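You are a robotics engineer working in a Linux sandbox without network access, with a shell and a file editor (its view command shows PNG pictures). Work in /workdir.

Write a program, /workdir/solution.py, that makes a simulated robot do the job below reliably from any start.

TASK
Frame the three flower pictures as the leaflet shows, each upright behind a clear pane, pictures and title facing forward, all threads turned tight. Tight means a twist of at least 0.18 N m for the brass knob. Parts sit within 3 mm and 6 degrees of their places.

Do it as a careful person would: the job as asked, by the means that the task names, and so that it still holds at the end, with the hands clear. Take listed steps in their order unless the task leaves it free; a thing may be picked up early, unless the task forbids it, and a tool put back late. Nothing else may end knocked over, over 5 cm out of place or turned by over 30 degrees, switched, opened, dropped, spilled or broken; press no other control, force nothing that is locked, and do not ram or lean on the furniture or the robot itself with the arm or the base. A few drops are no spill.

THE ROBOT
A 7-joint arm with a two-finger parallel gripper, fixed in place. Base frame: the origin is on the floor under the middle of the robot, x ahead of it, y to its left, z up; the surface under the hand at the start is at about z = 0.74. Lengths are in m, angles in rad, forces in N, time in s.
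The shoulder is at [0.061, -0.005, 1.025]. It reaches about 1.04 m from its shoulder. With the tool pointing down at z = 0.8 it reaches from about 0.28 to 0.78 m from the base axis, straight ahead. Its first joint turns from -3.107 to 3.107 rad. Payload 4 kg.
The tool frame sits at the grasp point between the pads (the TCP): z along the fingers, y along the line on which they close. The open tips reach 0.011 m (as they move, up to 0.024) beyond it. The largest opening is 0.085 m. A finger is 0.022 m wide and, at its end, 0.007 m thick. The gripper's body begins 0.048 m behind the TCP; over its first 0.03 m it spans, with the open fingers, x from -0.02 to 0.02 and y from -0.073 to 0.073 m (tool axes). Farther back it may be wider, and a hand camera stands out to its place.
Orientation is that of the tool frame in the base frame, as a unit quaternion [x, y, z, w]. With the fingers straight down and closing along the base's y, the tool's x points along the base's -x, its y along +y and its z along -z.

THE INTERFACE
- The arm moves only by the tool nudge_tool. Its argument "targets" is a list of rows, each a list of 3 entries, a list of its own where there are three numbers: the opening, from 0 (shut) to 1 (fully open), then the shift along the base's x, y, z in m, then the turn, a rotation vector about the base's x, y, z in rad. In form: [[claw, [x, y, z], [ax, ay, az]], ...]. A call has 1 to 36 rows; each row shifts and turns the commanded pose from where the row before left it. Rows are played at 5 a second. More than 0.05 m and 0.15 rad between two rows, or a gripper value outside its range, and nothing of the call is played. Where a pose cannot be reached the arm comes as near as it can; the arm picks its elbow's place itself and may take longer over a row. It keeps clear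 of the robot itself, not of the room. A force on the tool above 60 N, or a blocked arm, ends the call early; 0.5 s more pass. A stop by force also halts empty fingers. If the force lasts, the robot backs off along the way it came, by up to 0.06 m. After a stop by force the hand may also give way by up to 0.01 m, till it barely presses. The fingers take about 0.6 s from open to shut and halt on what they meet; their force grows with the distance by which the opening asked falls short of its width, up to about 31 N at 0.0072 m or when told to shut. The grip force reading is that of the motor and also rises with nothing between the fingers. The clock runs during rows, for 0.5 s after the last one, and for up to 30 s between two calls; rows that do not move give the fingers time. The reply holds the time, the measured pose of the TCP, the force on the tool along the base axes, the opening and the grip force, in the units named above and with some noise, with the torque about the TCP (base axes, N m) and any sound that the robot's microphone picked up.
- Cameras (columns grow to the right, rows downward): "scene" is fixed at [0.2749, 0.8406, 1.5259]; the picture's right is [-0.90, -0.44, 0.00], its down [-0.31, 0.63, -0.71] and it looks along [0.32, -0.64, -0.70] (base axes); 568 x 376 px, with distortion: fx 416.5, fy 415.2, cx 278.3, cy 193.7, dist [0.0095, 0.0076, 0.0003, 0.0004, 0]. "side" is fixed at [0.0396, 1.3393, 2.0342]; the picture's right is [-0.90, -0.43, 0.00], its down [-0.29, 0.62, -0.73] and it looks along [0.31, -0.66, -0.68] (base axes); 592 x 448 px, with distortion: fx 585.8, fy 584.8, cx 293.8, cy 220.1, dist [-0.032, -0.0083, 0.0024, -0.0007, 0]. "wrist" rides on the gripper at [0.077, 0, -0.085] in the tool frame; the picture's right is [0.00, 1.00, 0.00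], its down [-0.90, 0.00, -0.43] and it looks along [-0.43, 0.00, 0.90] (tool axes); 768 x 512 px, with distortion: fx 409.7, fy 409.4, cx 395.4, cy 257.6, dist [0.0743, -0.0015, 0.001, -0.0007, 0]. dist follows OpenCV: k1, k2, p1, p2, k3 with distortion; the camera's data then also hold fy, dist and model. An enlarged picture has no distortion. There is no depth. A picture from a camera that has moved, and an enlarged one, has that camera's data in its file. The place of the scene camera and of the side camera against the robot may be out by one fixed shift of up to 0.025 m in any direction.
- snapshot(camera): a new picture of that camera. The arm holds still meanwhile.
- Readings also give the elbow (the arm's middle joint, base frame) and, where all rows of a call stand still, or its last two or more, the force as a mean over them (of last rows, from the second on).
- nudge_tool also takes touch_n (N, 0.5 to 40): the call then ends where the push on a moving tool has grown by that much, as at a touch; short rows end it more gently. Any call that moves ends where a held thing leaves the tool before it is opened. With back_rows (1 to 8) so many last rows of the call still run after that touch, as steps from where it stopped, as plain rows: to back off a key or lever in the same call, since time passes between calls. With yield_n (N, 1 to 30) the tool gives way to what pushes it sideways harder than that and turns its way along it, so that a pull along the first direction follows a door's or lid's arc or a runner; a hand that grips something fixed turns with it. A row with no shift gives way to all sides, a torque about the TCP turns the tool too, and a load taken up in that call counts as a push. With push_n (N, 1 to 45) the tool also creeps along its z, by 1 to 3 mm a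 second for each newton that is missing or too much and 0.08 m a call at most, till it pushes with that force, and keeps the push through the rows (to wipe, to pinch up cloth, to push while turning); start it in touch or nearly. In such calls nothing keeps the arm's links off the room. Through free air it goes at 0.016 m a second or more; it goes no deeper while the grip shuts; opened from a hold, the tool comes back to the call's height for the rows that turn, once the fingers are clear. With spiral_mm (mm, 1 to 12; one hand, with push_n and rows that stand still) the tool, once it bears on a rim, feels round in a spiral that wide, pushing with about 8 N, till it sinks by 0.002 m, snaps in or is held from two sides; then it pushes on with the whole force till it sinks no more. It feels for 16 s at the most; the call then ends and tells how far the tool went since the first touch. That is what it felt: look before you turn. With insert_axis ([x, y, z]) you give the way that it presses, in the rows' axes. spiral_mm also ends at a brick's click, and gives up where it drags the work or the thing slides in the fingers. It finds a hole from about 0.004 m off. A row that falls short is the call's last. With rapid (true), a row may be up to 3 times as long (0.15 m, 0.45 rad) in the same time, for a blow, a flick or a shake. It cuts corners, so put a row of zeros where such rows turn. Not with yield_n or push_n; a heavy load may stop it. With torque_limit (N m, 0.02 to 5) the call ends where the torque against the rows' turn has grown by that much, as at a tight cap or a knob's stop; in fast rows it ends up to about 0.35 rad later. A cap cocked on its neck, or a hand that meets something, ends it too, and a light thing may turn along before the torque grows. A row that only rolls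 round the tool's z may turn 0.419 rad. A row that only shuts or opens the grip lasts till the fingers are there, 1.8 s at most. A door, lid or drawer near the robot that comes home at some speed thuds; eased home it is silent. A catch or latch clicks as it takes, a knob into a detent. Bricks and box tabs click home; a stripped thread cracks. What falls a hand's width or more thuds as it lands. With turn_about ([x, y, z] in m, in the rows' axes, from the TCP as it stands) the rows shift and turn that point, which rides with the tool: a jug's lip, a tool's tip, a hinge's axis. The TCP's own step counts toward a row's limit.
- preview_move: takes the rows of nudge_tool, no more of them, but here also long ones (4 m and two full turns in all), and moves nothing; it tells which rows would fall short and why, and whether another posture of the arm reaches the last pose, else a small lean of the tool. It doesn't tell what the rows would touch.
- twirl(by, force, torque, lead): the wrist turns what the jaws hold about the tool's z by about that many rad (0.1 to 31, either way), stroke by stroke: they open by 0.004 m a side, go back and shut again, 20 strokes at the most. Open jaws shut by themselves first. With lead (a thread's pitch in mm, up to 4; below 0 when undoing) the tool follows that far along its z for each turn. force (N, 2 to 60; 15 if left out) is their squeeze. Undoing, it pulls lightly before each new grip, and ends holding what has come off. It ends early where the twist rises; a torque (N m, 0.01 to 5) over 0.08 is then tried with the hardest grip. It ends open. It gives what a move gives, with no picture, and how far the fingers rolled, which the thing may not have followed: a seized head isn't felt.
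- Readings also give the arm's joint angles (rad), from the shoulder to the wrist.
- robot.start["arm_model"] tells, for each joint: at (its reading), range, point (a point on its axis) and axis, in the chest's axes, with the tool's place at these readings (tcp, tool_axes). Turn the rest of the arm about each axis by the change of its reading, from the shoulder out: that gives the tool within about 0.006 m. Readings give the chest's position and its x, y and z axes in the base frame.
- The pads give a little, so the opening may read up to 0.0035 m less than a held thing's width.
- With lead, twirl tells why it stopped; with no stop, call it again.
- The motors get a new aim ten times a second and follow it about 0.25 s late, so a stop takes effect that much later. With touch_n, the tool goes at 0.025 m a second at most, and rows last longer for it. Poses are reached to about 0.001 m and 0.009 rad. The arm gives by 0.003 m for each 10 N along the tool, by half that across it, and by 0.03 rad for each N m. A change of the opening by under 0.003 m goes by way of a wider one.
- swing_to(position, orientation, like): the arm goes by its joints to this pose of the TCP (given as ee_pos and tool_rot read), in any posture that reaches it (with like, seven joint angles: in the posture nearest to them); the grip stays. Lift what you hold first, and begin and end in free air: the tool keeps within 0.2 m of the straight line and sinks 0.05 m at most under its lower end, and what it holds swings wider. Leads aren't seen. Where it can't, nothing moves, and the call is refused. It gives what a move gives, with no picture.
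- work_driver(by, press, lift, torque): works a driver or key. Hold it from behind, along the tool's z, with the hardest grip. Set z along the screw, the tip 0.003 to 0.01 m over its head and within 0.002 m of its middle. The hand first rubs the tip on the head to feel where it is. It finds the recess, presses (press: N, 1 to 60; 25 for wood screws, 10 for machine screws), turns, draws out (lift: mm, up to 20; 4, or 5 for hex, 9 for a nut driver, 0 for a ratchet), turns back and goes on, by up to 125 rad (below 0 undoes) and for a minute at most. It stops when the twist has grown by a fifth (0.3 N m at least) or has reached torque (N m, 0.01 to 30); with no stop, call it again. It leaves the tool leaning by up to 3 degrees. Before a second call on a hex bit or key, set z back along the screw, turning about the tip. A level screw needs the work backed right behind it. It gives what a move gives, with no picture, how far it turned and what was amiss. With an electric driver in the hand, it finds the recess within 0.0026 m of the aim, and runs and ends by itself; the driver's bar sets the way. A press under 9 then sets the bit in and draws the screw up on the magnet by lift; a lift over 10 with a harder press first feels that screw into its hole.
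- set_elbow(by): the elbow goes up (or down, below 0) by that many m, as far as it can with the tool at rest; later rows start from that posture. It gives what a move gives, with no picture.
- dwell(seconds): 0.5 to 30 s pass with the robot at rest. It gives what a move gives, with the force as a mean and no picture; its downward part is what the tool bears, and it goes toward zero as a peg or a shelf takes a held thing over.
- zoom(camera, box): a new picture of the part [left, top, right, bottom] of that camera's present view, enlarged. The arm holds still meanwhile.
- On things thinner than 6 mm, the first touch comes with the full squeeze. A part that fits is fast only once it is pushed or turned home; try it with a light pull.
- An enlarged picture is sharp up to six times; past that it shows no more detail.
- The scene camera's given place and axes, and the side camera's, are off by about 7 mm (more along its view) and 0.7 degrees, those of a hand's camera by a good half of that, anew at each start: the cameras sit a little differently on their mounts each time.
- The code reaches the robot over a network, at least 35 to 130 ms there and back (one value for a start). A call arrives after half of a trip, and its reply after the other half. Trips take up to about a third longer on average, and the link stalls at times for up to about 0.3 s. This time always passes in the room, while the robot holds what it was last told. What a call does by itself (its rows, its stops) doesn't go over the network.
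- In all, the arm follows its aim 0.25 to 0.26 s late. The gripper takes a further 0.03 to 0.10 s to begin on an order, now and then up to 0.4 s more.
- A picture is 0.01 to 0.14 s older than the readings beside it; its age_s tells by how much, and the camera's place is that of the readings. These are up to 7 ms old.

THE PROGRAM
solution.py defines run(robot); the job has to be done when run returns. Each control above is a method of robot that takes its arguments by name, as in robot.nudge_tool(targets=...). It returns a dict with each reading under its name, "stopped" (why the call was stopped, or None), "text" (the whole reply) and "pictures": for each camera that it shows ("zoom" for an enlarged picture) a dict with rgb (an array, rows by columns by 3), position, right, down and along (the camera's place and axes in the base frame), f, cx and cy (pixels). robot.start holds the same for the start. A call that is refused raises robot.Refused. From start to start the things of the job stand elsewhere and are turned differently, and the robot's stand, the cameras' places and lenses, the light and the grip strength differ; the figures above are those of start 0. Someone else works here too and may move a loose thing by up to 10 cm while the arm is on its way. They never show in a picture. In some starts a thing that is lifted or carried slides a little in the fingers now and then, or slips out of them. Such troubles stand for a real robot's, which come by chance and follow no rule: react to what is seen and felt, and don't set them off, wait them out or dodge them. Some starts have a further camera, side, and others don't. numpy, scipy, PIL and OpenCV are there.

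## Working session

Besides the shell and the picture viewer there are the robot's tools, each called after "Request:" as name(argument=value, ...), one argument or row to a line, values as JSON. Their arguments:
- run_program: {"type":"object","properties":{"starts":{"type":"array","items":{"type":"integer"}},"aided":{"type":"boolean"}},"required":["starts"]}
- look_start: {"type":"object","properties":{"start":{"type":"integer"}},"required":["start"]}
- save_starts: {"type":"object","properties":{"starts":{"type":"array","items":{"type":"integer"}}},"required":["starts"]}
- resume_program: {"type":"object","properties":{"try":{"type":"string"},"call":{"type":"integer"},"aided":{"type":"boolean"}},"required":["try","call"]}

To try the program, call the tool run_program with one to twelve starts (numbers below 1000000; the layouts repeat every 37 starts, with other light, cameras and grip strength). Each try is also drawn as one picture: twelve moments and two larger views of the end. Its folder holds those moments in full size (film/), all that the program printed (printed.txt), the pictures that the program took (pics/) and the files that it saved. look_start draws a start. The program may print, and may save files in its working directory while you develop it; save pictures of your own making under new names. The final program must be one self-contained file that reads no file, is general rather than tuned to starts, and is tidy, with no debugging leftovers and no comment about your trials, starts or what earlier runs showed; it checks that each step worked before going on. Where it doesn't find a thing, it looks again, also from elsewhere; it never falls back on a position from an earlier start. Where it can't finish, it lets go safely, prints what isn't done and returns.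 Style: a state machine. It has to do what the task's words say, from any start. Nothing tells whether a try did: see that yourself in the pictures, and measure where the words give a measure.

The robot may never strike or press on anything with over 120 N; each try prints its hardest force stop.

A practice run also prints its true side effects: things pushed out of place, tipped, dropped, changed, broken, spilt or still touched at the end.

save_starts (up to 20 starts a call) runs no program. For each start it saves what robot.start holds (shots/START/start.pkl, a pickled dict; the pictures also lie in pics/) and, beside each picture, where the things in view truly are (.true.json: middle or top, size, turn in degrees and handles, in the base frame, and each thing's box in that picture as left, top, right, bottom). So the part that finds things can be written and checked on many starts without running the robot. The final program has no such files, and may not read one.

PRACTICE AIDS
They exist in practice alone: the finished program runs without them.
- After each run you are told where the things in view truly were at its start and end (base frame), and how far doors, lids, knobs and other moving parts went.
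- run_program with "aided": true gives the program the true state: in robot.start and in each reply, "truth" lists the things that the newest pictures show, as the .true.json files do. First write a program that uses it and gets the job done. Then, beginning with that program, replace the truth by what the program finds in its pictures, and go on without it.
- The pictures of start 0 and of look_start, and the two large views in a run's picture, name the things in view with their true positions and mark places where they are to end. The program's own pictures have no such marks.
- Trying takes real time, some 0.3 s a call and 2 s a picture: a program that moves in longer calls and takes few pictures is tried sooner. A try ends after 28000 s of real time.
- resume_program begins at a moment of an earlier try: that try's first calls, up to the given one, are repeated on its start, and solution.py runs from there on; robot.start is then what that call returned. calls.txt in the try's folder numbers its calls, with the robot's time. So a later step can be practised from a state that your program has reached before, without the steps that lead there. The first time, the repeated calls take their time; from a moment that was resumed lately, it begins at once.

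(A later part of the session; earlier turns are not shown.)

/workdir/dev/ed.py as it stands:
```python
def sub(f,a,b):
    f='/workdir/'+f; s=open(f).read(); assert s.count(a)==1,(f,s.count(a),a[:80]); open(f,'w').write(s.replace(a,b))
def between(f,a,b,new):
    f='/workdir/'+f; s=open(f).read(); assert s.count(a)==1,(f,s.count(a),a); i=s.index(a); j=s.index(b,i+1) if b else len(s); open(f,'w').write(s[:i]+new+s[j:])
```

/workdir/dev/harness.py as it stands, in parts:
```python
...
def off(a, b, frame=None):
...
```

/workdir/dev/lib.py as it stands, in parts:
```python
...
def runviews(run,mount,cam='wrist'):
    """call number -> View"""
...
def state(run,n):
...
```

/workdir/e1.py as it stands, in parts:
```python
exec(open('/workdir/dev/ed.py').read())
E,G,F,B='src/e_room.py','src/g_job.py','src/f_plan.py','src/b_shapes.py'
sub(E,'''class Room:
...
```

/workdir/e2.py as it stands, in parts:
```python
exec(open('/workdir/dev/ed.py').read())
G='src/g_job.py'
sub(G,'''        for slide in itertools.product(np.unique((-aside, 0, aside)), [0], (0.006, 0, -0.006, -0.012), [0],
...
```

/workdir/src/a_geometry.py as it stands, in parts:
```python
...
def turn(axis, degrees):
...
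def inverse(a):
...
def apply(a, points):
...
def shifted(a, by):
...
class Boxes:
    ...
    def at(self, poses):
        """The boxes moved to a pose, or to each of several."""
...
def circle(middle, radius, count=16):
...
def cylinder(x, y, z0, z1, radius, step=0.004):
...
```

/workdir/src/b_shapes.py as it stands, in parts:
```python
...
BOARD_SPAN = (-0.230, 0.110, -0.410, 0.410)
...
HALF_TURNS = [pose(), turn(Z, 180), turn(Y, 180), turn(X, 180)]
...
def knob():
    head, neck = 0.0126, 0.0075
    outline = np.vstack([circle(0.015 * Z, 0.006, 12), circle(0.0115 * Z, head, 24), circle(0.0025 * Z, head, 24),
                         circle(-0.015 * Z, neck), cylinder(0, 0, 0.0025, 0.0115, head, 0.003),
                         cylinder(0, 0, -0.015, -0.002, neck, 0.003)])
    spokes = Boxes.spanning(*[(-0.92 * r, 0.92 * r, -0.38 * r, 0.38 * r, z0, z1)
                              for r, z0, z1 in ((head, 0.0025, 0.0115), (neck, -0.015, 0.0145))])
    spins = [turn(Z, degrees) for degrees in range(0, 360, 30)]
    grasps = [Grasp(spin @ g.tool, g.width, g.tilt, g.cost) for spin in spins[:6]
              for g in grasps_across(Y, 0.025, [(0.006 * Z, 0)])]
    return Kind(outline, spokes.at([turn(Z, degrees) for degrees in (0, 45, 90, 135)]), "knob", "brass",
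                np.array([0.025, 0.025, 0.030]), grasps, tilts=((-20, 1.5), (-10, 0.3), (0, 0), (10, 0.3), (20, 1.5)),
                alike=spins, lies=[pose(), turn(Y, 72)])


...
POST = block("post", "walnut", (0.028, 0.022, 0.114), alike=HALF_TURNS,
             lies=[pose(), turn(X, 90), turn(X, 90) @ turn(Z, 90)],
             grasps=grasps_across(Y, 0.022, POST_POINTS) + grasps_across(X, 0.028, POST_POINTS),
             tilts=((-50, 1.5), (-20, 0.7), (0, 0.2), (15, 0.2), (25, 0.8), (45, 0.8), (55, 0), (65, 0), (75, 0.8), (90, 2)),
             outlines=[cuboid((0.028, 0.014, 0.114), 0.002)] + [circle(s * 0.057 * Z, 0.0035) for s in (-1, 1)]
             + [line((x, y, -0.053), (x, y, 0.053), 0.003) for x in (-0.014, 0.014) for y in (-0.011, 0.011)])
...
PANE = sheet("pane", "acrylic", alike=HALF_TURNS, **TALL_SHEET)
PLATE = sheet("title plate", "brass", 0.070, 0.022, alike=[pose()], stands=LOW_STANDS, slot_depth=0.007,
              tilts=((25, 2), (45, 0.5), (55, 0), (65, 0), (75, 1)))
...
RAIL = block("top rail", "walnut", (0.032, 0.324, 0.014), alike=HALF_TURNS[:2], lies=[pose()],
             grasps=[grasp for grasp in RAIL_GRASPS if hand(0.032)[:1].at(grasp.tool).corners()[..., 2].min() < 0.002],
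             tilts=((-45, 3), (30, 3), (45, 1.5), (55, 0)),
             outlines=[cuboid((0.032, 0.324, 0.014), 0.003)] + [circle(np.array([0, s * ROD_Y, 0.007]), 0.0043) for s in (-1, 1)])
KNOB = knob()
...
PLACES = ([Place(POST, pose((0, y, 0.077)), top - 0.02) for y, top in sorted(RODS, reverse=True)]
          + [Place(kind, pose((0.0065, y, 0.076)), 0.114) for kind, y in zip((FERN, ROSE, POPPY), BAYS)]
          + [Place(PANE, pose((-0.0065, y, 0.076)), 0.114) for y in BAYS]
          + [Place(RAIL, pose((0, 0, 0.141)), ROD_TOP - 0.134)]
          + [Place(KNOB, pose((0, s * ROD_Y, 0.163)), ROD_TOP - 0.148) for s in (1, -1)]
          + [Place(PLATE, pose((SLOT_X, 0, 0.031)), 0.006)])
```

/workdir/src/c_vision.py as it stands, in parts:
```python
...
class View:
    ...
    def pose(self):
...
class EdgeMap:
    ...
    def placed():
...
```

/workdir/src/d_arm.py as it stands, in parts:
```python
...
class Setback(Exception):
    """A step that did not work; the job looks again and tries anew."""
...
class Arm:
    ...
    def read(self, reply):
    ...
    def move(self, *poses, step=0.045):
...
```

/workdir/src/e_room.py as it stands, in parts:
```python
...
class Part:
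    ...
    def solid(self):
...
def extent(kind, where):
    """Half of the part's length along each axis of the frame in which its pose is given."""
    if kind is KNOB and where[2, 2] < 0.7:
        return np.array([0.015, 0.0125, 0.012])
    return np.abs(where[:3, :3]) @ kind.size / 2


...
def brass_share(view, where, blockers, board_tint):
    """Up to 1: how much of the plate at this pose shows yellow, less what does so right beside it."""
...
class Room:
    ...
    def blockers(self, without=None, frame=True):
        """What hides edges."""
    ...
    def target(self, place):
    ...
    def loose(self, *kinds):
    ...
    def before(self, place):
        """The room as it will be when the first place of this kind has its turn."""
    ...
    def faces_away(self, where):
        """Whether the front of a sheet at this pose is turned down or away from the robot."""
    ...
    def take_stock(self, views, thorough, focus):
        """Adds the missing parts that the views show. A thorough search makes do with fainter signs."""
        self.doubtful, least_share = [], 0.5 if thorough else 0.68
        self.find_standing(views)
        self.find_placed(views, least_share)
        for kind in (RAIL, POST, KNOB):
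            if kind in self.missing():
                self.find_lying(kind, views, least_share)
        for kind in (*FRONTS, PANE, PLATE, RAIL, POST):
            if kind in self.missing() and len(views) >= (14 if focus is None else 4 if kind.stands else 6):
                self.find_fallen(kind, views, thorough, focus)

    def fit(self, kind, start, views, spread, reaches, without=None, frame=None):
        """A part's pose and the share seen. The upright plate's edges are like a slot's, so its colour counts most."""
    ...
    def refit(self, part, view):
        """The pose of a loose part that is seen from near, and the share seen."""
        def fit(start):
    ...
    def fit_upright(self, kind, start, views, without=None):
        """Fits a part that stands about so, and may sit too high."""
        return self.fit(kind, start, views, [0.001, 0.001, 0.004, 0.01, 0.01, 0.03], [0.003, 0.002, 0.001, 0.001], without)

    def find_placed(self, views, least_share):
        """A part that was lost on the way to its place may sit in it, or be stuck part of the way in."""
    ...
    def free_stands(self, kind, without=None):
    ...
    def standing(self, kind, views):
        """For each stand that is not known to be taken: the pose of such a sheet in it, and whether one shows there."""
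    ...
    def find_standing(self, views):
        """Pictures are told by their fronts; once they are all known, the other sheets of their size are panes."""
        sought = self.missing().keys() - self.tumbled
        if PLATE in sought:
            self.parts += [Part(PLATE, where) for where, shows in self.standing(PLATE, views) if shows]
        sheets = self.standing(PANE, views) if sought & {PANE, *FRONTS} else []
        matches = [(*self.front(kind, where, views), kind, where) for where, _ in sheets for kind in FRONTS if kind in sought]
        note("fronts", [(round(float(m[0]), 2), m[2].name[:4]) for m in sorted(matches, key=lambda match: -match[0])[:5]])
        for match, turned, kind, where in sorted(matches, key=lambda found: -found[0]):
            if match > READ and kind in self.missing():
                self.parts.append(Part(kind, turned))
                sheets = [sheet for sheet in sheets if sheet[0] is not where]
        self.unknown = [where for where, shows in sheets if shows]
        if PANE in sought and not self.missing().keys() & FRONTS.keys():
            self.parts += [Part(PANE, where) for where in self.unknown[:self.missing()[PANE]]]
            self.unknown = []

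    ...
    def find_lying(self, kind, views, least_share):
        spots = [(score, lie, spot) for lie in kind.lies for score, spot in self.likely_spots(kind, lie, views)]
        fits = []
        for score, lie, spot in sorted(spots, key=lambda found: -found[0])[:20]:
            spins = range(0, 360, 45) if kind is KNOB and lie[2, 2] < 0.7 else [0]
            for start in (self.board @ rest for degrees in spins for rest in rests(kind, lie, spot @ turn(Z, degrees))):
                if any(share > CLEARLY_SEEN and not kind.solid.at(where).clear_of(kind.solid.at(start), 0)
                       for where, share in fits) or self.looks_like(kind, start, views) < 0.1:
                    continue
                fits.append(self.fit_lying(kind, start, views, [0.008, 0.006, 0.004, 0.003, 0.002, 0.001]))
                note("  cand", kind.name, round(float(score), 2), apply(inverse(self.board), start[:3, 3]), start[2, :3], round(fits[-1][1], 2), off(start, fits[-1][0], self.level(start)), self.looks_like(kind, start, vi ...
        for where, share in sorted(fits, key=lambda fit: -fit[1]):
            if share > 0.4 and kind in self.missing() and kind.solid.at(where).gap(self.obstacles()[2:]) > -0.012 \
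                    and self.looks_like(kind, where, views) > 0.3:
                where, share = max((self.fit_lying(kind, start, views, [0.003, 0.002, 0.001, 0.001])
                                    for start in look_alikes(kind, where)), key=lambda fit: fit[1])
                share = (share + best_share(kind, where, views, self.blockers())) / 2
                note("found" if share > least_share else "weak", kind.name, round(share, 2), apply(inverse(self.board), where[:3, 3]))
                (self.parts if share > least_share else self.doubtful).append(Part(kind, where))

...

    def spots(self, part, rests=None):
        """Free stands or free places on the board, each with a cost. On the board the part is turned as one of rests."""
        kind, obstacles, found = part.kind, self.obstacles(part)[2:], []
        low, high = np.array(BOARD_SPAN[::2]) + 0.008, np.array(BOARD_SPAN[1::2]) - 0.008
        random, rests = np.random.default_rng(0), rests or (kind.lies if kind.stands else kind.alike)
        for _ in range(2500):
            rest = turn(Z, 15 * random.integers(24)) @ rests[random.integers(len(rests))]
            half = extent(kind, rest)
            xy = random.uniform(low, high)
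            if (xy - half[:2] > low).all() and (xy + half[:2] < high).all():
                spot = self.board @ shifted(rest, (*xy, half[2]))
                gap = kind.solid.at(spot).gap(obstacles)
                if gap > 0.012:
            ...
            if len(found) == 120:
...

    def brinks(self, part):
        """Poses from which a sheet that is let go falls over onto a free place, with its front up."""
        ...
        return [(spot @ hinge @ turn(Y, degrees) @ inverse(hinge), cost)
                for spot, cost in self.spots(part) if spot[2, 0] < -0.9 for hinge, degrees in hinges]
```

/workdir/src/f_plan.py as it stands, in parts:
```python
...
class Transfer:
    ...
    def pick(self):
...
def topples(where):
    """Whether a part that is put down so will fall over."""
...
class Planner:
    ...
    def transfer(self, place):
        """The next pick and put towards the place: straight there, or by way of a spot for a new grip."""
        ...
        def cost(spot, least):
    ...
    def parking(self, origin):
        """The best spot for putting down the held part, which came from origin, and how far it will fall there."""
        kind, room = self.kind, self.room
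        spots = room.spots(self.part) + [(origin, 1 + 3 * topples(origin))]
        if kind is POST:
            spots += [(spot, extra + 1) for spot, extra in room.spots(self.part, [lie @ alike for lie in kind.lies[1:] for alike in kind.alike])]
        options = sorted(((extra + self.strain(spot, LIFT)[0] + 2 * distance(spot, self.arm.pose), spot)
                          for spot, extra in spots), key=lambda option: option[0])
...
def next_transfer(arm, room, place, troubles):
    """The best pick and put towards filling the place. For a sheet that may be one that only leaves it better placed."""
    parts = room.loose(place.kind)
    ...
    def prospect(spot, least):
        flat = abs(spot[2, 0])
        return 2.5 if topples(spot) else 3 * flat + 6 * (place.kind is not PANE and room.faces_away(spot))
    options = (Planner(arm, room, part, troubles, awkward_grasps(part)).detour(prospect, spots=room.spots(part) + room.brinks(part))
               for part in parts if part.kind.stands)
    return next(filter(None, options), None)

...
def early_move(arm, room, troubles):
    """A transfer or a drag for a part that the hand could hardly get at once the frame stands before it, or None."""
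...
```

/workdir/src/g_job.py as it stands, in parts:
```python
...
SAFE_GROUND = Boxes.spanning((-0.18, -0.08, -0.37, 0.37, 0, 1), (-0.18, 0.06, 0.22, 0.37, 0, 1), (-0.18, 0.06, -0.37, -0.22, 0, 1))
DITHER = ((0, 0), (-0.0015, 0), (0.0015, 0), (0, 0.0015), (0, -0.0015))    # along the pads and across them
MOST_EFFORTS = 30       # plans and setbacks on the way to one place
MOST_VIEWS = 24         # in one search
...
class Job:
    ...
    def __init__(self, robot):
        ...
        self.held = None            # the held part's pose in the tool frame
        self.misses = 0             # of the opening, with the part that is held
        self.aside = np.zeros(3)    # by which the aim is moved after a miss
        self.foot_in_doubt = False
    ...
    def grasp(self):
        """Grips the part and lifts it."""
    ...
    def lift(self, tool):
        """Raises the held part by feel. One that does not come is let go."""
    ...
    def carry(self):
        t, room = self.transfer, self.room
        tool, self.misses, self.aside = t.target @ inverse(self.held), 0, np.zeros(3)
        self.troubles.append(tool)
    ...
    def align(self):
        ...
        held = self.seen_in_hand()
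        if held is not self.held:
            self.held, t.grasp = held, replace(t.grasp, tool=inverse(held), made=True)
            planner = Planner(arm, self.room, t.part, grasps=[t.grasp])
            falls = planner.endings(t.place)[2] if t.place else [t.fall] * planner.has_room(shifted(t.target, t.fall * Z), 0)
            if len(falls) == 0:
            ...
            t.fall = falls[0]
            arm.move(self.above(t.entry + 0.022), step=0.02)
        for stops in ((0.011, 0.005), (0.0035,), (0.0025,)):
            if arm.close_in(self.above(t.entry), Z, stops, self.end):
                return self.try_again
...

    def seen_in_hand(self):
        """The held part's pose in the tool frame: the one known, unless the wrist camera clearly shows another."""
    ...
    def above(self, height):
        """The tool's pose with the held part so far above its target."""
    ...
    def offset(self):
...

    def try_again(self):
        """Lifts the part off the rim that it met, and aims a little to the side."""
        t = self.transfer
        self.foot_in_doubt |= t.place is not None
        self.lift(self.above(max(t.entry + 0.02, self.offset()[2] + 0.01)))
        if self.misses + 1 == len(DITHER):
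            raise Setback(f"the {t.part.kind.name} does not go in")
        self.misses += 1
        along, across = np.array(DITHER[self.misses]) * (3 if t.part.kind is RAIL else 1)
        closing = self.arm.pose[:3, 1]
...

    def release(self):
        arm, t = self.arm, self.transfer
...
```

View /workdir/pics/m.png

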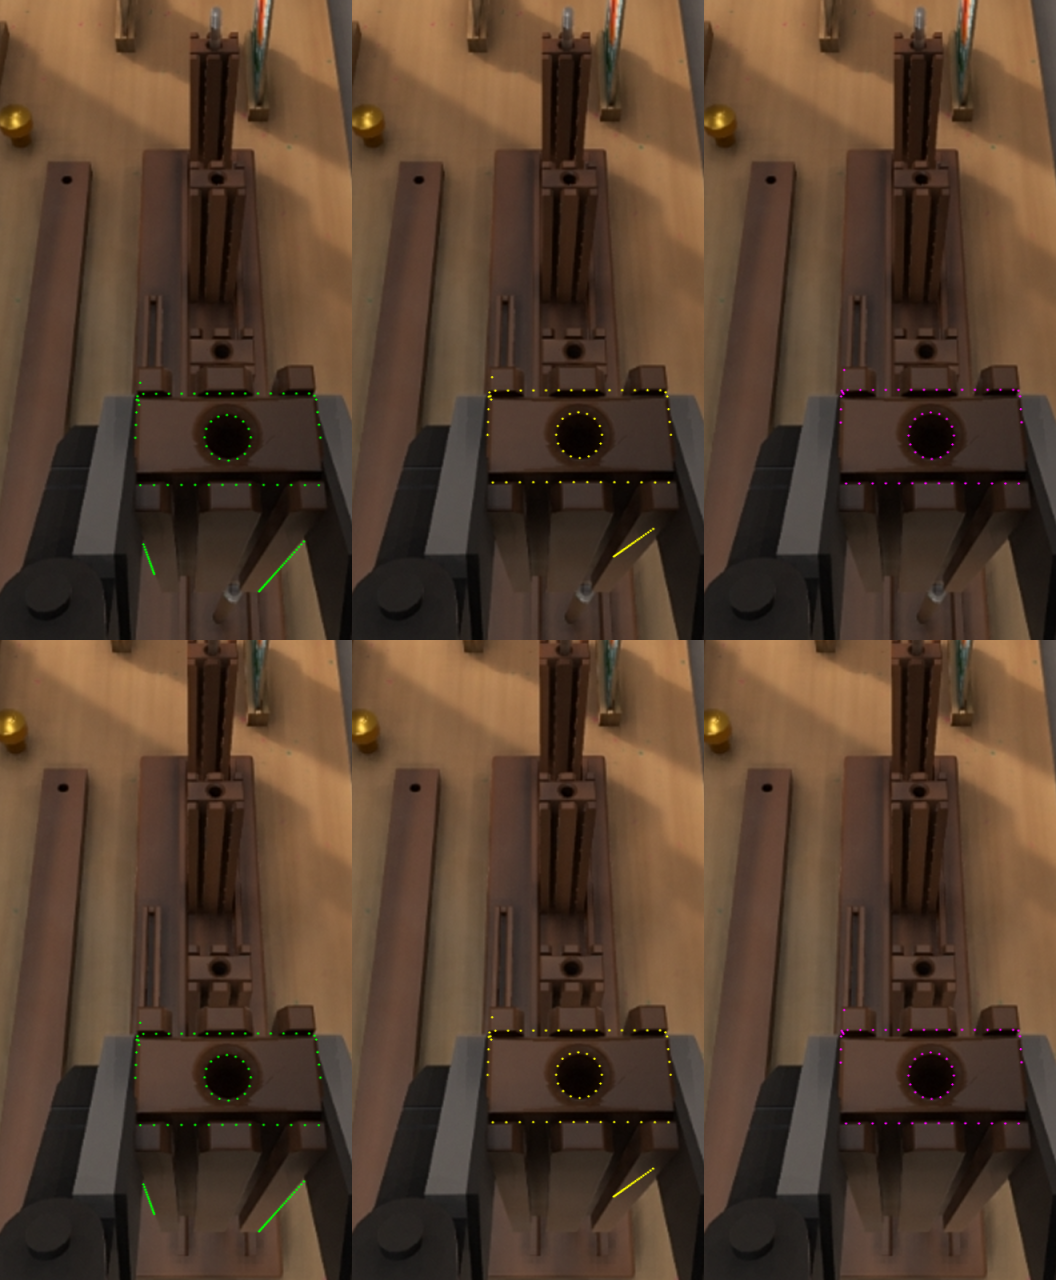

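```bash
cd /workdir && cat > e3.py <<'EOF'
exec(open('/workdir/dev/ed.py').read())
E,G,F,B='src/e_room.py','src/g_job.py','src/f_plan.py','src/b_shapes.py'
# knob upside down
sub(B,"circle(-0.015 * Z, neck), cylinder(0, 0, 0.0025, 0.0115, head, 0.003),","circle(-0.015 * Z, neck), circle(-0.015 * Z, 0.0034, 12), cylinder(0, 0, 0.0025, 0.0115, head, 0.003),")
sub(B,"lies=[pose(), turn(Y, 72)])","lies=[pose(), turn(Y, 72), turn(Y, 180)])")
sub(E,"if kind is KNOB and where[2, 2] < 0.7:","if kind is KNOB and abs(where[2, 2]) < 0.7:")
sub(E,"if kind is KNOB and lie[2, 2] < 0.7 else [0]","if kind is KNOB and abs(lie[2, 2]) < 0.7 else [0]")
between(E,'''    def spots(self, part, rests=None):''','''    def brinks(self, part):''','''    def free_spots(self, part, turns, extra=0.0):
        """Free places on the board for the part turned in one of these ways, each with a cost."""
        kind, obstacles, found, random = part.kind, self.obstacles(part)[2:], [], np.random.default_rng(0)
        low, high = np.array(BOARD_SPAN[::2]) + 0.008, np.array(BOARD_SPAN[1::2]) - 0.008
        for _ in range(2500):
            rest = turn(Z, 15 * random.integers(24)) @ turns[random.integers(len(turns))]
            half = extent(kind, rest)
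            xy = random.uniform(low, high)
            if (xy - half[:2] > low).all() and (xy + half[:2] < high).all():
                spot = self.board @ shifted(rest, (*xy, half[2]))
                gap = kind.solid.at(spot).gap(obstacles)
                if gap > 0.012:
                    found.append((spot, extra + 15 * (0.03 - gap)))
            if len(found) == 120:
                break
        return found

    def spots(self, part, lying=False):
        """Free stands or free places on the board, each with a cost. A knob that is upside down has to be laid down first."""
        kind = part.kind
        if kind.stands:
            turns = HALF_TURNS if kind is PANE or part.unread else HALF_TURNS[:2]
            return self.free_spots(part, kind.lies, 1.5) \\
                + [(where @ turned, 0.0) for where in self.free_stands(kind, part) for turned in turns]
        lying = kind is not RAIL and (lying or kind is KNOB and part.pose[2, 2] < -0.7)
        sides = [lie @ alike for lie in kind.lies if abs(lie[2, 2]) < 0.7 for alike in kind.alike]
        return self.free_spots(part, kind.alike) + (self.free_spots(part, sides, 1.0) if lying else [])

''')
sub(E,"for spot, cost in self.spots(part) if spot[2, 0] < -0.9 for hinge","for spot, cost in self.spots(part) if part.kind.stands and spot[2, 0] < -0.9 for hinge")
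between(F,'''        kind, room = self.kind, self.room
        spots = room.spots''','''        options = sorted(((extra''','''        spots = self.room.spots(self.part, lying=True) + [(origin, 1 + 3 * topples(origin))]
''')
sub(F,"For a sheet that may be one that only leaves it better placed.","That may be one that only leaves a sheet or a knob better placed.")
sub(F,'''        flat = abs(spot[2, 0])
        return 2.5 if topples(spot) else 3 * flat + 6 * (place.kind is not PANE and room.faces_away(spot))''','''        hidden = len(place.kind.alike) == 1 and room.faces_away(spot)
        return 2.5 if topples(spot) else 3 * abs(spot[2, 0]) + 6 * hidden''')
sub(F,"for part in parts if part.kind.stands)\n    return next","for part in parts if part.kind not in (POST, RAIL))\n    return next")
# the plate
sub(E,'''        """Fits a part that stands about so, and may sit too high."""
        return self.fit(kind, start, views, [0.001, 0.001, 0.004, 0.01, 0.01, 0.03], [0.003, 0.002, 0.001, 0.001], without)''','''        """Fits a part that stands about so, and may sit too high; the plate's edges tell too little of its height."""
        spread = [0.001, 0.001, 0.0002 if kind is PLATE else 0.004, 0.01, 0.01, 0.03]
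        return self.fit(kind, start, views, spread, [0.003, 0.002, 0.001, 0.001], without)''')
sub(E,'''        self.find_standing(views)
        self.find_placed(views, least_share)
''','''        self.find_placed(views, least_share)
        self.find_standing(views)
''')
sub(E,'''            self.parts += [Part(PLATE, where) for where, shows in self.standing(PLATE, views) if shows]
''','''            self.parts += [Part(PLATE, where) for where, shows in self.standing(PLATE, views)
                           if shows and max(brass_share(view, where, self.blockers(), self.tint) for view in views) > 0.5]
''')
# misses
sub(G,"DITHER = ((0, 0), (-0.0015, 0), (0.0015, 0), (0, 0.0015), (0, -0.0015))    # along the pads and across them\n",
      "DITHER = ((0, 0), (-1, 0), (1, 0), (0, 1), (0, -1))     # aims at an opening: along the pads and across them\nMOST_MISSES = 7\n")
sub(G,"        self.misses = 0             # of the opening, with the part that is held\n","        self.misses = []            # where the held part has met the rim, from the middle of the opening\n")
sub(G,"tool, self.misses, self.aside = t.target @ inverse(self.held), 0, np.zeros(3)","tool, self.misses, self.aside = t.target @ inverse(self.held), [], np.zeros(3)")
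sub(G,'''        if held is not self.held:
            self.held, t.grasp''','''        if held is not self.held:
            moved = arm.pose[:3, :3] @ (apply(held, t.part.kind.lower_end) - self.end) * (1, 1, 0)
            self.misses = [miss + moved for miss in self.misses]
            self.held, t.grasp''')
sub(G,'''            arm.move(self.above(t.entry + 0.022), step=0.02)
        for stops''','''            arm.move(self.above(t.entry + 0.022), step=0.02)
        self.aside = self.next_aim()
        for stops''')
sub(G,'''    def seen_in_hand(self):''','''    def next_aim(self):
        """The first aim, from the middle of the opening, at which the part has not met the rim yet."""
        kind, closing = self.transfer.part.kind, self.arm.pose[:3, 1]
        step = 0.0045 if kind is RAIL else 0.0015
        for along, across in DITHER if len(self.misses) < MOST_MISSES else ():
            aim = step * (along * np.cross(Z, closing) + across * closing) * (1, 1, 0)
            if all(np.linalg.norm(aim - miss) > 0.6 * step for miss in self.misses):
                return aim
        raise Setback(f"the {kind.name} does not go in")

    def seen_in_hand(self):''')
between(G,'''    def try_again(self):''','''    def release(self):''','''    def try_again(self):
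        """Notes where the part has met the rim, and lifts it off."""
        t = self.transfer
        self.foot_in_doubt |= t.place is not None
        self.misses.append((self.aside + self.offset()) * (1, 1, 0))
        self.lift(self.above(max(t.entry + 0.02, self.offset()[2] + 0.01)))
        return self.align

''')
EOF
python e3.py && cat > t77.py <<'EOF'
exec(open('dev/lib.py').read())
QUIET=0
for run,n in (('026_start28',39),('026_start32',39)):
    S=state(run,n); V=runviews(run,S['arm'].mount); r=S['room']; vs=[v for k,v in V.items() if k<=26+('32' in run)*7]
    r.parts=[p for p in r.parts if p.kind is not KNOB]; print(run,len(vs))
    r.find_lying(KNOB,vs,.68); print([(p.pose[2,2].round(2)) for p in r.loose(KNOB)])
    for k in (553,597,677) if '28' in run else (466,509,574):
        p=min(r.loose(KNOB),key=lambda p:p.pose[2,2]); w,sh=r.refit(p,V[k]); print(k,round(sh,2),off(p.pose,w))
    QUIET=1; arm=S['arm']; arm.robot=None
    for later in (0,1):
      room=copy.copy(r); room.parts=[copy.copy(q) for q in r.parts]
      p=min(room.loose(KNOB),key=lambda p:p.pose[2,2])
      if later: room=room.before(PLACES[11]); room.parts=[q for q in room.parts if q.kind is not KNOB or q is p]
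      for it in range(4):
        t0=time.time(); t=next_transfer(arm,room,PLACES[12],[]) if later else early_move(arm,room,[])
        if t is None: print('none'); break
        print(later,t.part is p,'tilt',t.grasp.tilt,round(float(t.cost),1),apply(inverse(r.board),t.target[:3,3]),t.target[2,2].round(2),'tool',t.pick[:3,2],(t.target@t.grasp.tool)[:3,2],f'{time.time()-t0:.0f}s')
        t.part.pose=t.target
        if t.place: break
    QUIET=0
EOF
python t77.py 2>&1 | cut -c1-170
```

```text
026_start28 8
 found knob 0.800 [-0.148  0.195  0.015]
 found knob 0.800 [ 0.154 -0.175  0.003]
[np.float64(1.0), np.float64(-1.0)]
 other? 0.635 0.635 [0.0 -0.0 0.0 | -0 0 0]
553 0.64 [-0.4 1.0 -0.0 | 0 0 0]
 other? 0.634 0.634 [0.0 0.0 0.0 | 0 -0 0]
597 0.63 [0.3 -0.2 -0.0 | -0 0 -0]
677 0.69 [0.0 0.1 -0.0 | -0 -0 -0]
none
none
026_start32 10
 found knob 0.750 [-0.25  -0.332  0.003]
 found knob 0.710 [-0.253 -0.447  0.003]
[np.float64(1.0), np.float64(-1.0)]
466 0.66 [0.0 -0.1 -0.0 | 0 0 -0]
509 0.71 [1.5 0.6 -0.0 | 0 0 0]
574 0.82 [1.6 2.6 -0.0 | -0 -0 0]
none
none
```

```bash
cd /workdir && wc -l src/*.py && cat src/a_geometry.py src/b_shapes.py
```

```text
   179 src/a_geometry.py
   229 src/b_shapes.py
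   275 src/c_vision.py
   288 src/d_arm.py
   542 src/e_room.py
   335 src/f_plan.py
   682 src/g_job.py
  2530 total
"""Builds the standing frame: posts, pictures, panes, top rail, knobs and title plate.

Poses are 4 x 4 matrices in the base frame unless said otherwise. The foot's frame has its origin
under the middle of its row of rods, x to the back, y to the left and z up. The board's frame is
that of the foot where the foot belongs, and a part's frame has these same axes when the part sits
in its place.
"""
import contextlib
import copy
import functools
import itertools
from collections import Counter
from dataclasses import dataclass, replace

import cv2
import numpy as np
from scipy.spatial.transform import Rotation

X, Y, Z = np.eye(3)


# ---------------------------------------------------------------------------------- poses

def unit(v):
    return v / np.maximum(np.linalg.norm(v, axis=-1, keepdims=True), 1e-12)


def pose(position=(0, 0, 0), rotation=None):
    matrix = np.eye(4)
    matrix[:3, 3] = position
    if rotation is not None:
        matrix[:3, :3] = rotation
    return matrix


def rotation_of(vector):
    return cv2.Rodrigues(np.asarray(vector, float))[0]


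def turn(axis, degrees):
    return pose(rotation=rotation_of(np.radians(degrees) * axis))


def twist(six):
    return pose(six[:3], rotation_of(six[3:]))


def inverse(a):
    return pose(-a[:3, :3].T @ a[:3, 3], a[:3, :3].T)


def apply(a, points):
    return points @ a[:3, :3].T + a[:3, 3]


def shifted(a, by):
    return pose(a[:3, 3] + by, a[:3, :3])


def turn_between(a, b):
    return Rotation.from_matrix(b[:3, :3] @ a[:3, :3].T).as_rotvec()


def distance(a, b):
    return float(np.linalg.norm(b[:3, 3] - a[:3, 3]))


def angle(a, b):
    return float(np.linalg.norm(turn_between(a, b)))


# ---------------------------------------------------------------------------------- boxes

@dataclass
class Boxes:
    """Oriented boxes: middles (n, 3), axes in columns (n, 3, 3) and half sizes (n, 3)."""
    middle: np.ndarray
    axes: np.ndarray
    half: np.ndarray

    @staticmethod
    def spanning(*spans):
        """From (x0, x1, y0, y1, z0, z1) for each box."""
        s = np.array(spans, float).reshape(-1, 3, 2)
        return Boxes(s.mean(2), np.tile(np.eye(3), (len(s), 1, 1)), np.abs(s[..., 1] - s[..., 0]) / 2)

    @staticmethod
    def of_size(size):
        return Boxes(np.zeros((1, 3)), np.eye(3)[None], np.array([size]) / 2)

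    def __add__(self, other):
        return Boxes(np.vstack([self.middle, other.middle]), np.vstack([self.axes, other.axes]),
                     np.vstack([self.half, other.half]))

    def __getitem__(self, which):
        return Boxes(self.middle[which], self.axes[which], self.half[which])

    def at(self, poses):
        """The boxes moved to a pose, or to each of several."""
        a = np.reshape(poses, (-1, 1, 4, 4))
        middle = (a[..., :3, :3] @ self.middle[..., None])[..., 0] + a[..., :3, 3]
        return Boxes(middle.reshape(-1, 3), (a[..., :3, :3] @ self.axes).reshape(-1, 3, 3), np.tile(self.half, (len(a), 1)))

    def grown(self, by):
        return Boxes(self.middle, self.axes, np.maximum(self.half + by, 1e-4))

    def corners(self):
        signs = np.array(list(itertools.product((-1, 1), repeat=3)))
        return self.middle[:, None] + np.einsum("nij,nkj->nki", self.axes, signs * self.half[:, None])

    def apart_from(self, where):
        """Without the box that has its middle at this pose."""
        return self[np.linalg.norm(self.middle - where[:3, 3], axis=1) > 0.002]

    def hold(self, points):
        """Which points lie inside a box."""
        local = np.einsum("nij,nki->nkj", self.axes, points - self.middle[:, None])
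        return np.any(np.all(np.abs(local) < self.half[:, None], axis=2), axis=0)

    def hide(self, eye, points):
        """Which points lie behind or inside a box, seen from the eye."""
        starts = np.einsum("nij,ni->nj", self.axes, eye - self.middle)[..., None]
        rays = self.axes.transpose(0, 2, 1) @ (points - eye).T + 1e-12
        middles, halves = -starts / rays, self.half[..., None] / np.abs(rays)
        enter, leave = (middles - halves).max(1), (middles + halves).min(1)
        return np.any((enter < leave) & (enter < 1) & (enter > 0), axis=0)

    def gap(self, other, most=0.03):
        """The least gap to other boxes, up to most, by separating axes; below 0 where they overlap."""
        offset = other.middle[None] - self.middle[:, None]
        mine, theirs = (np.einsum("nij,nj->ni", np.abs(b.axes), b.half) for b in (self, other))
        i, j = np.nonzero((np.abs(offset) - mine[:, None] - theirs).max(2) < most)
        if len(i) == 0:
            return most
        a, b = self.axes[i].transpose(0, 2, 1), other.axes[j].transpose(0, 2, 1)
        across = a[:, :, None, [1, 2, 0]] * b[:, None, :, [2, 0, 1]] - a[:, :, None, [2, 0, 1]] * b[:, None, :, [1, 2, 0]]
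        axes = np.concatenate([a, b, unit(across.reshape(-1, 9, 3) + 1e-9)], 1)
        apart = np.abs(axes @ offset[i, j][..., None]) - np.abs(axes @ self.axes[i]) @ self.half[i][..., None] \
            - np.abs(axes @ other.axes[j]) @ other.half[j][..., None]
        return min(most, float(apart.max(1).min()))

    def clear_of(self, other, margin):
        return self.gap(other, margin) >= margin


NO_BOXES = Boxes.spanning()


# ---------------------------------------------------------------------------------- outlines
# An outline has one row for each point: place (3), tangent (3) and the radius by which a round
# surface stands off that place, to the left or the right as seen.

def line(a, b, step=0.004, radius=0.0):
    a, b = np.array(a, float), np.array(b, float)
    count = max(2, round(np.linalg.norm(b - a) / step))
    points = a + (np.arange(count)[:, None] + 0.5) / count * (b - a)
    return np.c_[points, np.tile(unit(b - a), (count, 1)), np.full(count, radius)]


def circle(middle, radius, count=16):
    t = np.arange(count) * 2 * np.pi / count
    return np.c_[middle + radius * np.c_[np.cos(t), np.sin(t), 0 * t], -np.sin(t), np.cos(t), 0 * t, 0 * t]


def rectangle(x0, x1, y0, y1, z, step=0.004):
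    corners = [(x0, y0, z), (x1, y0, z), (x1, y1, z), (x0, y1, z)]
    return np.vstack([line(corners[i - 1], corners[i], step) for i in range(4)])


def cuboid(size, step=0.004):
    x, y, z = np.array(size) / 2
    return np.vstack([rectangle(-x, x, -y, y, s * z, step) for s in (-1, 1)]
                     + [line((s * x, t * y, -z), (s * x, t * y, z), step) for s in (-1, 1) for t in (-1, 1)])


def cylinder(x, y, z0, z1, radius, step=0.004):
    return np.vstack([line((x, y, z0), (x, y, z1), step, s * radius) for s in (-1, 1)])


# ---------------------------------------------------------------------------------- the hand

FULL_OPENING = 0.085
CAMERA = pose((0.0769, 0, -0.0845), np.column_stack([Y, unit(np.array([-0.902, 0, -0.431])),
                                                   unit(np.array([-0.431, 0, 0.902]))]))


def tip_reach(opening):
    """How far the finger tips stand beyond the TCP."""
    return np.sqrt(0.05715 ** 2 - (opening / 2 - 0.005) ** 2) - 0.0321


@functools.lru_cache(64)
def hand(opening, spare=0.0):
    """The gripper with its camera, in the tool frame, with room to spare round all but the finger tips."""
    tip, half, fingers, links = tip_reach(opening), opening / 2, [], []
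    for s in (-1, 1):
        fingers += [(-0.011, 0.011, s * half, s * (half + 0.0075), tip - 0.038, tip),
                    (-0.009, 0.009, s * half, s * (half + 0.0135), tip - 0.040, tip - 0.007)]
        links += [(-0.020, 0.020, s * (half + 0.001 + spare), s * (half + 0.034), tip - 0.070, tip - 0.036)]
    knuckle = 0.062 + 0.165 * opening
    return Boxes.spanning(*fingers) + Boxes.spanning(
        *links, (-0.020, 0.020, -knuckle, knuckle, -0.100, -0.047),
        (-0.038, 0.038, -0.038, 0.038, -0.260, -0.075),
        (-0.055, -0.031, -0.017, 0.017, -0.124, -0.084),
        (0.066, 0.099, -0.022, 0.022, -0.137, -0.087),
        (0.000, 0.079, -0.045, 0.045, -0.173, -0.137),
        (-0.055, 0.055, -0.055, 0.055, -0.370, -0.260)).grown(spare)


def finger_outline(opening):
    """The edges of the pads that the wrist camera sees, in the tool frame."""
    tip, half, lines = tip_reach(opening), opening / 2, []
    for s in (-1, 1):
        inner, outer = s * (half + 0.0015), s * (half + 0.0068)
        lines += [line((0.011, y, tip - 0.036), (0.011, y, tip - 0.008), 0.003) for y in (inner, outer)]
        lines += [line((x, inner + s * 0.001, z), (x, outer - s * 0.001, z), 0.0008)
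                  for x, z in ((0.011, tip - 0.038), (0.0095, tip - 0.0015))]
        lines += [line((-0.011, s * half, tip - 0.02), (-0.011, s * half, tip - 0.006), 0.003),
                  line((-0.006, s * half, tip), (0.006, s * half, tip), 0.003)]
    return np.vstack(lines)


# ---------------------------------------------------------------------------------- board, foot and leaflet

@dataclass(eq=False)
class Shape:
    outline: np.ndarray
    solid: Boxes


def stand_spans(stands, half_length, height):
    return [(x - 0.008, x + 0.008, y - half_length, y + half_length, 0, height) for x, y in stands]


def tops(spans):
    return np.vstack([rectangle(*span[:4], span[5]) for span in spans])


BOARD_SPAN = (-0.230, 0.110, -0.410, 0.410)
TABLE_LEVEL = -0.012
GROUND = Boxes.spanning((-0.8, 0.8, -1, 1, -0.2, TABLE_LEVEL), (*BOARD_SPAN, -0.1, 0))
TALL_STANDS = [(-0.18, 0.27), (-0.07, 0.34), (0.04, 0.26), (-0.04, -0.29), (0.015, -0.29), (0.07, -0.29)]
LOW_STANDS = [(-0.18, 0.10)]
STAND_SPANS = stand_spans(TALL_STANDS, 0.045, 0.014) + stand_spans(LOW_STANDS, 0.040, 0.007)
STANDS = Boxes.spanning(*STAND_SPANS)
BOARD_EDGE = rectangle(*BOARD_SPAN, -0.0003, 0.01)
BOARD = Shape(np.vstack([BOARD_EDGE, tops(STAND_SPANS)]), NO_BOXES)

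FOOT_SPAN = (-0.0498, 0.0338, -0.1695, 0.1695)
ROD_Y, ROD_TOP, PIN_Y, PIN_TOP, ROD_RADIUS = 0.144, 0.158, 0.048, 0.090, 0.003
RODS = [(s * y, top) for s in (-1, 1) for y, top in ((ROD_Y, ROD_TOP), (PIN_Y, PIN_TOP))]
SLOT_X = -0.038
RIB_SPANS = [(s * 0.0157, s * 0.020, -0.16, 0.16, 0.02, 0.0257) for s in (-1, 1)] \
    + [(SLOT_X - 0.006, SLOT_X + 0.006, -0.04, 0.04, 0.02, 0.026)]
FOOT_BODY = Boxes.spanning((*FOOT_SPAN, 0, 0.02), *RIB_SPANS,
                           *[(-ROD_RADIUS, ROD_RADIUS, y - ROD_RADIUS, y + ROD_RADIUS, 0, top) for y, top in RODS])
PLAIN_FOOT = Shape(np.vstack([rectangle(*FOOT_SPAN, 0.019)]
                             + [cylinder(0, y, 0.03, top - 0.01, ROD_RADIUS) for y, top in RODS]),
                   Boxes.spanning((*FOOT_SPAN, 0, 0.0188)))
FOOT = Shape(np.vstack([PLAIN_FOOT.outline, tops(RIB_SPANS)]
                       + [cylinder(0, y, top - 0.009, top - 0.002, ROD_RADIUS, 0.001) for y, top in RODS]
                       + [circle(np.array([0, y, top]), 0.002, 8) for y, top in RODS]), PLAIN_FOOT.solid)
PLAIN_FIXTURE = Shape(np.vstack([PLAIN_FOOT.outline, BOARD_EDGE]), FOOT.solid)
FIXTURE = Shape(np.vstack([FOOT.outline, BOARD.outline]), FOOT.solid)

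LEAFLET_SPAN = (0.0, 0.297, -0.21, 0.21)    # x runs up the page from the middle of its lower edge
LEAFLET_LEAN = pose((0, 0, -0.005)) @ turn(Y, -60)
LEAFLET = Shape(rectangle(*LEAFLET_SPAN, 0, 0.01), Boxes.spanning((*LEAFLET_SPAN, -0.1, -0.001)))


# ---------------------------------------------------------------------------------- the parts

HALF_TURNS = [pose(), turn(Z, 180), turn(Y, 180), turn(X, 180)]


@dataclass(eq=False)
class Grasp:
    tool: np.ndarray        # the tool's pose in the part's frame
    width: float
    tilt: float             # degrees between the fingers and the part's down, above 0 with the camera on top
    cost: float
    play: float = 0.016     # by which the fingers open wider than the part
    press: float = 0.0      # how much deeper the fingers go unless they touch what the part lies on
    made: bool = False      # for the grasp with which a part is held now

    @property
    def opening(self):
        return min(FULL_OPENING, self.width + self.play)


@dataclass(eq=False)
class Kind(Shape):
    name: str
    stuff: str
    size: np.ndarray
    grasps: list
    tilts: tuple            # pairs of tilt and cost for setting the part in; low where the camera sees its lower end
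    alike: list             # the turns that leave the part as it is
    lies: list              # the turns in which it can lie on the board
    stands: list = ()       # where on the board it can stand in a slot instead
    slot_depth: float = 0.0
    fall: float = 0.0       # how far it may slide into its place when let go

    def tilt_cost(self, degrees, beyond=np.inf):
        return np.interp(degrees, *zip(*self.tilts), left=beyond, right=beyond)

    @property
    def lower_end(self):
        return -self.size[2] / 2 * Z


def grasps_across(closing, width, points, depths=((0.007, 0.0), (0.003, 0.5)), step=5):
    """Grasps all round a closing axis: the pads reach by each depth beyond each point. Both come with a cost."""
    grasps = []
    for degrees, side in itertools.product(range(-180, 180, step), (1, -1)):
        rotation = turn(side * closing, degrees)[:3, :3] @ np.column_stack([np.cross(Z, side * closing),
                                                                            side * closing, -Z])
        tilt = round(np.degrees(np.arctan2(rotation[2, 0], -rotation[2, 2])))
        for (point, cost), (depth, extra) in itertools.product(points, depths):
            tool = pose(point - (tip_reach(width) - depth) * rotation[:, 2], rotation)
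            grasps.append(Grasp(tool, width, tilt, cost + extra))
    return grasps


def block(name, stuff, size, outlines, **fields):
    return Kind(np.vstack(outlines), Boxes.of_size(size), name, stuff, np.array(size), **fields)


def sheet(name, stuff, width, height, margin=0.0, **fields):
    """A thin upright part, held by its side edges near the top. The print on its front leaves a margin."""
    outline = cuboid((0.003, width, height), 0.003)
    outline[outline[:, 0] < -0.00149, 1] *= 1 - 2 * margin / width
    ends = (1, -1) if len(fields["alike"]) > 1 else (1,)
    points = [(end * (height / 2 - down) * Z, cost) for end in ends
              for down, cost in ((0.005, 0), (0.001, 0.4), (-0.002, 0.9))]
    return block(name, stuff, (0.003, width, height), [outline], grasps=grasps_across(Y, width, points, ((0.007, 0.0),)),
                 lies=[turn(Y, 90), turn(Y, -90)], **fields)


def knob():
    head, neck = 0.0126, 0.0075
    outline = np.vstack([circle(0.015 * Z, 0.006, 12), circle(0.0115 * Z, head, 24), circle(0.0025 * Z, head, 24),
                         circle(-0.015 * Z, neck), circle(-0.015 * Z, 0.0034, 12), cylinder(0, 0, 0.0025, 0.0115, head, 0.003),
                         cylinder(0, 0, -0.015, -0.002, neck, 0.003)])
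    spokes = Boxes.spanning(*[(-0.92 * r, 0.92 * r, -0.38 * r, 0.38 * r, z0, z1)
                              for r, z0, z1 in ((head, 0.0025, 0.0115), (neck, -0.015, 0.0145))])
    spins = [turn(Z, degrees) for degrees in range(0, 360, 30)]
    grasps = [Grasp(spin @ g.tool, g.width, g.tilt, g.cost) for spin in spins[:6]
              for g in grasps_across(Y, 0.025, [(0.006 * Z, 0)])]
    return Kind(outline, spokes.at([turn(Z, degrees) for degrees in (0, 45, 90, 135)]), "knob", "brass",
                np.array([0.025, 0.025, 0.030]), grasps, tilts=((-20, 1.5), (-10, 0.3), (0, 0), (10, 0.3), (20, 1.5)),
                alike=spins, lies=[pose(), turn(Y, 72), turn(Y, 180)])


POST_POINTS = [(z * Z, cost) for z, cost in ((0.042, 0), (0.02, 0.3), (0, 0.5), (-0.02, 0.3), (-0.042, 0))]
POST = block("post", "walnut", (0.028, 0.022, 0.114), alike=HALF_TURNS,
             lies=[pose(), turn(X, 90), turn(X, 90) @ turn(Z, 90)],
             grasps=grasps_across(Y, 0.022, POST_POINTS) + grasps_across(X, 0.028, POST_POINTS),
             tilts=((-50, 1.5), (-20, 0.7), (0, 0.2), (15, 0.2), (25, 0.8), (45, 0.8), (55, 0), (65, 0), (75, 0.8), (90, 2)),
             outlines=[cuboid((0.028, 0.014, 0.114), 0.002)] + [circle(s * 0.057 * Z, 0.0035) for s in (-1, 1)]
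             + [line((x, y, -0.053), (x, y, 0.053), 0.003) for x in (-0.014, 0.014) for y in (-0.011, 0.011)])
TALL_SHEET = dict(width=0.081, height=0.112, stands=TALL_STANDS, slot_depth=0.014, fall=0.055,
                  tilts=((-45, 1.2), (-15, 0.6), (0, 0.4), (15, 0.2), (25, 0.2), (35, 1.5), (50, 1.5), (55, 0.2), (60, 0),
                         (70, 0.8), (90, 1.5)))
FERN, ROSE, POPPY = (sheet(f"{name} picture", "card", alike=[pose()], margin=margin, **TALL_SHEET)
                     for name, margin in (("fern", 0.0002), ("rose", 0.0002), ("poppy", 0.0006)))
PANE = sheet("pane", "acrylic", alike=HALF_TURNS, **TALL_SHEET)
PLATE = sheet("title plate", "brass", 0.070, 0.022, alike=[pose()], stands=LOW_STANDS, slot_depth=0.007,
              tilts=((25, 2), (45, 0.5), (55, 0), (65, 0), (75, 1)))
RAIL_GRASPS = grasps_across(X, 0.032, [((0, y, 0.003), 12 * abs(y)) for y in (0, -0.03, 0.03, -0.06, 0.06)],
                            ((0.006, 0.0), (0.002, 0.2), (-0.002, 0.4), (-0.005, 1.0)))
RAIL = block("top rail", "walnut", (0.032, 0.324, 0.014), alike=HALF_TURNS[:2], lies=[pose()],
             grasps=[grasp for grasp in RAIL_GRASPS if hand(0.032)[:1].at(grasp.tool).corners()[..., 2].min() < 0.002],
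             tilts=((-45, 3), (30, 3), (45, 1.5), (55, 0)),
             outlines=[cuboid((0.032, 0.324, 0.014), 0.003)] + [circle(np.array([0, s * ROD_Y, 0.007]), 0.0043) for s in (-1, 1)])
KNOB = knob()

# The pictures' fronts in 6 x 5 patches: warmth, then purple, from top to bottom and from one side to the middle.
FRONTS = {kind: np.take(front, (0, 1, 2, 1, 0), axis=2).transpose(1, 2, 0) / 10 for kind, front in (
    (FERN, (((-3, -4, -8), (-3, -5, -7), (-3, -6, -6), (-3, -6, -6), (-3, -6, -5), (-2, -4, -3)),
            ((2, 0, -7), (2, -2, -6), (2, -4, -4), (1, -5, -4), (0, -5, -2), (1, -2, -1)))),
    (ROSE, (((3, 0, -1), (4, -1, 0), (4, -1, 0), (4, 1, -1), (4, 2, 1), (3, 2, -3)),
            ((-3, 4, 7), (-3, 9, 10), (-3, 9, 10), (-4, 3, 7), (-5, -9, -3), (-3, -6, -4)))),
    (POPPY, (((-8, 2, 4), (-7, 8, 7), (-4, 9, 8), (-7, -2, 8), (-7, -6, -6), (-6, -7, -6)),
             ((-2, -2, 0), (-1, 0, 5), (-2, 0, 6), (-2, -1, -1), (-2, -6, -2), (-1, -4, -4)))))}


@dataclass(eq=False)
class Place:
    """Where a part goes, in the foot's frame; entry is how far above it the part begins to engage."""
    kind: Kind
    pose: np.ndarray
    entry: float

    def seats(self, target, where):
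        """Whether a part at this pose has gone in; a knob has once it sits on its thread."""
        return np.all(np.abs(where - target)[:3, 3] < (0.003, 0.003, 0.008 if self.kind is KNOB else 0.003))


BAYS = (0.096, 0.0, -0.096)     # from the viewer's left
PLACES = ([Place(POST, pose((0, y, 0.077)), top - 0.02) for y, top in sorted(RODS, reverse=True)]
          + [Place(kind, pose((0.0065, y, 0.076)), 0.114) for kind, y in zip((FERN, ROSE, POPPY), BAYS)]
          + [Place(PANE, pose((-0.0065, y, 0.076)), 0.114) for y in BAYS]
          + [Place(RAIL, pose((0, 0, 0.141)), ROD_TOP - 0.134)]
          + [Place(KNOB, pose((0, s * ROD_Y, 0.163)), ROD_TOP - 0.148) for s in (1, -1)]
          + [Place(PLATE, pose((SLOT_X, 0, 0.031)), 0.006)])
```

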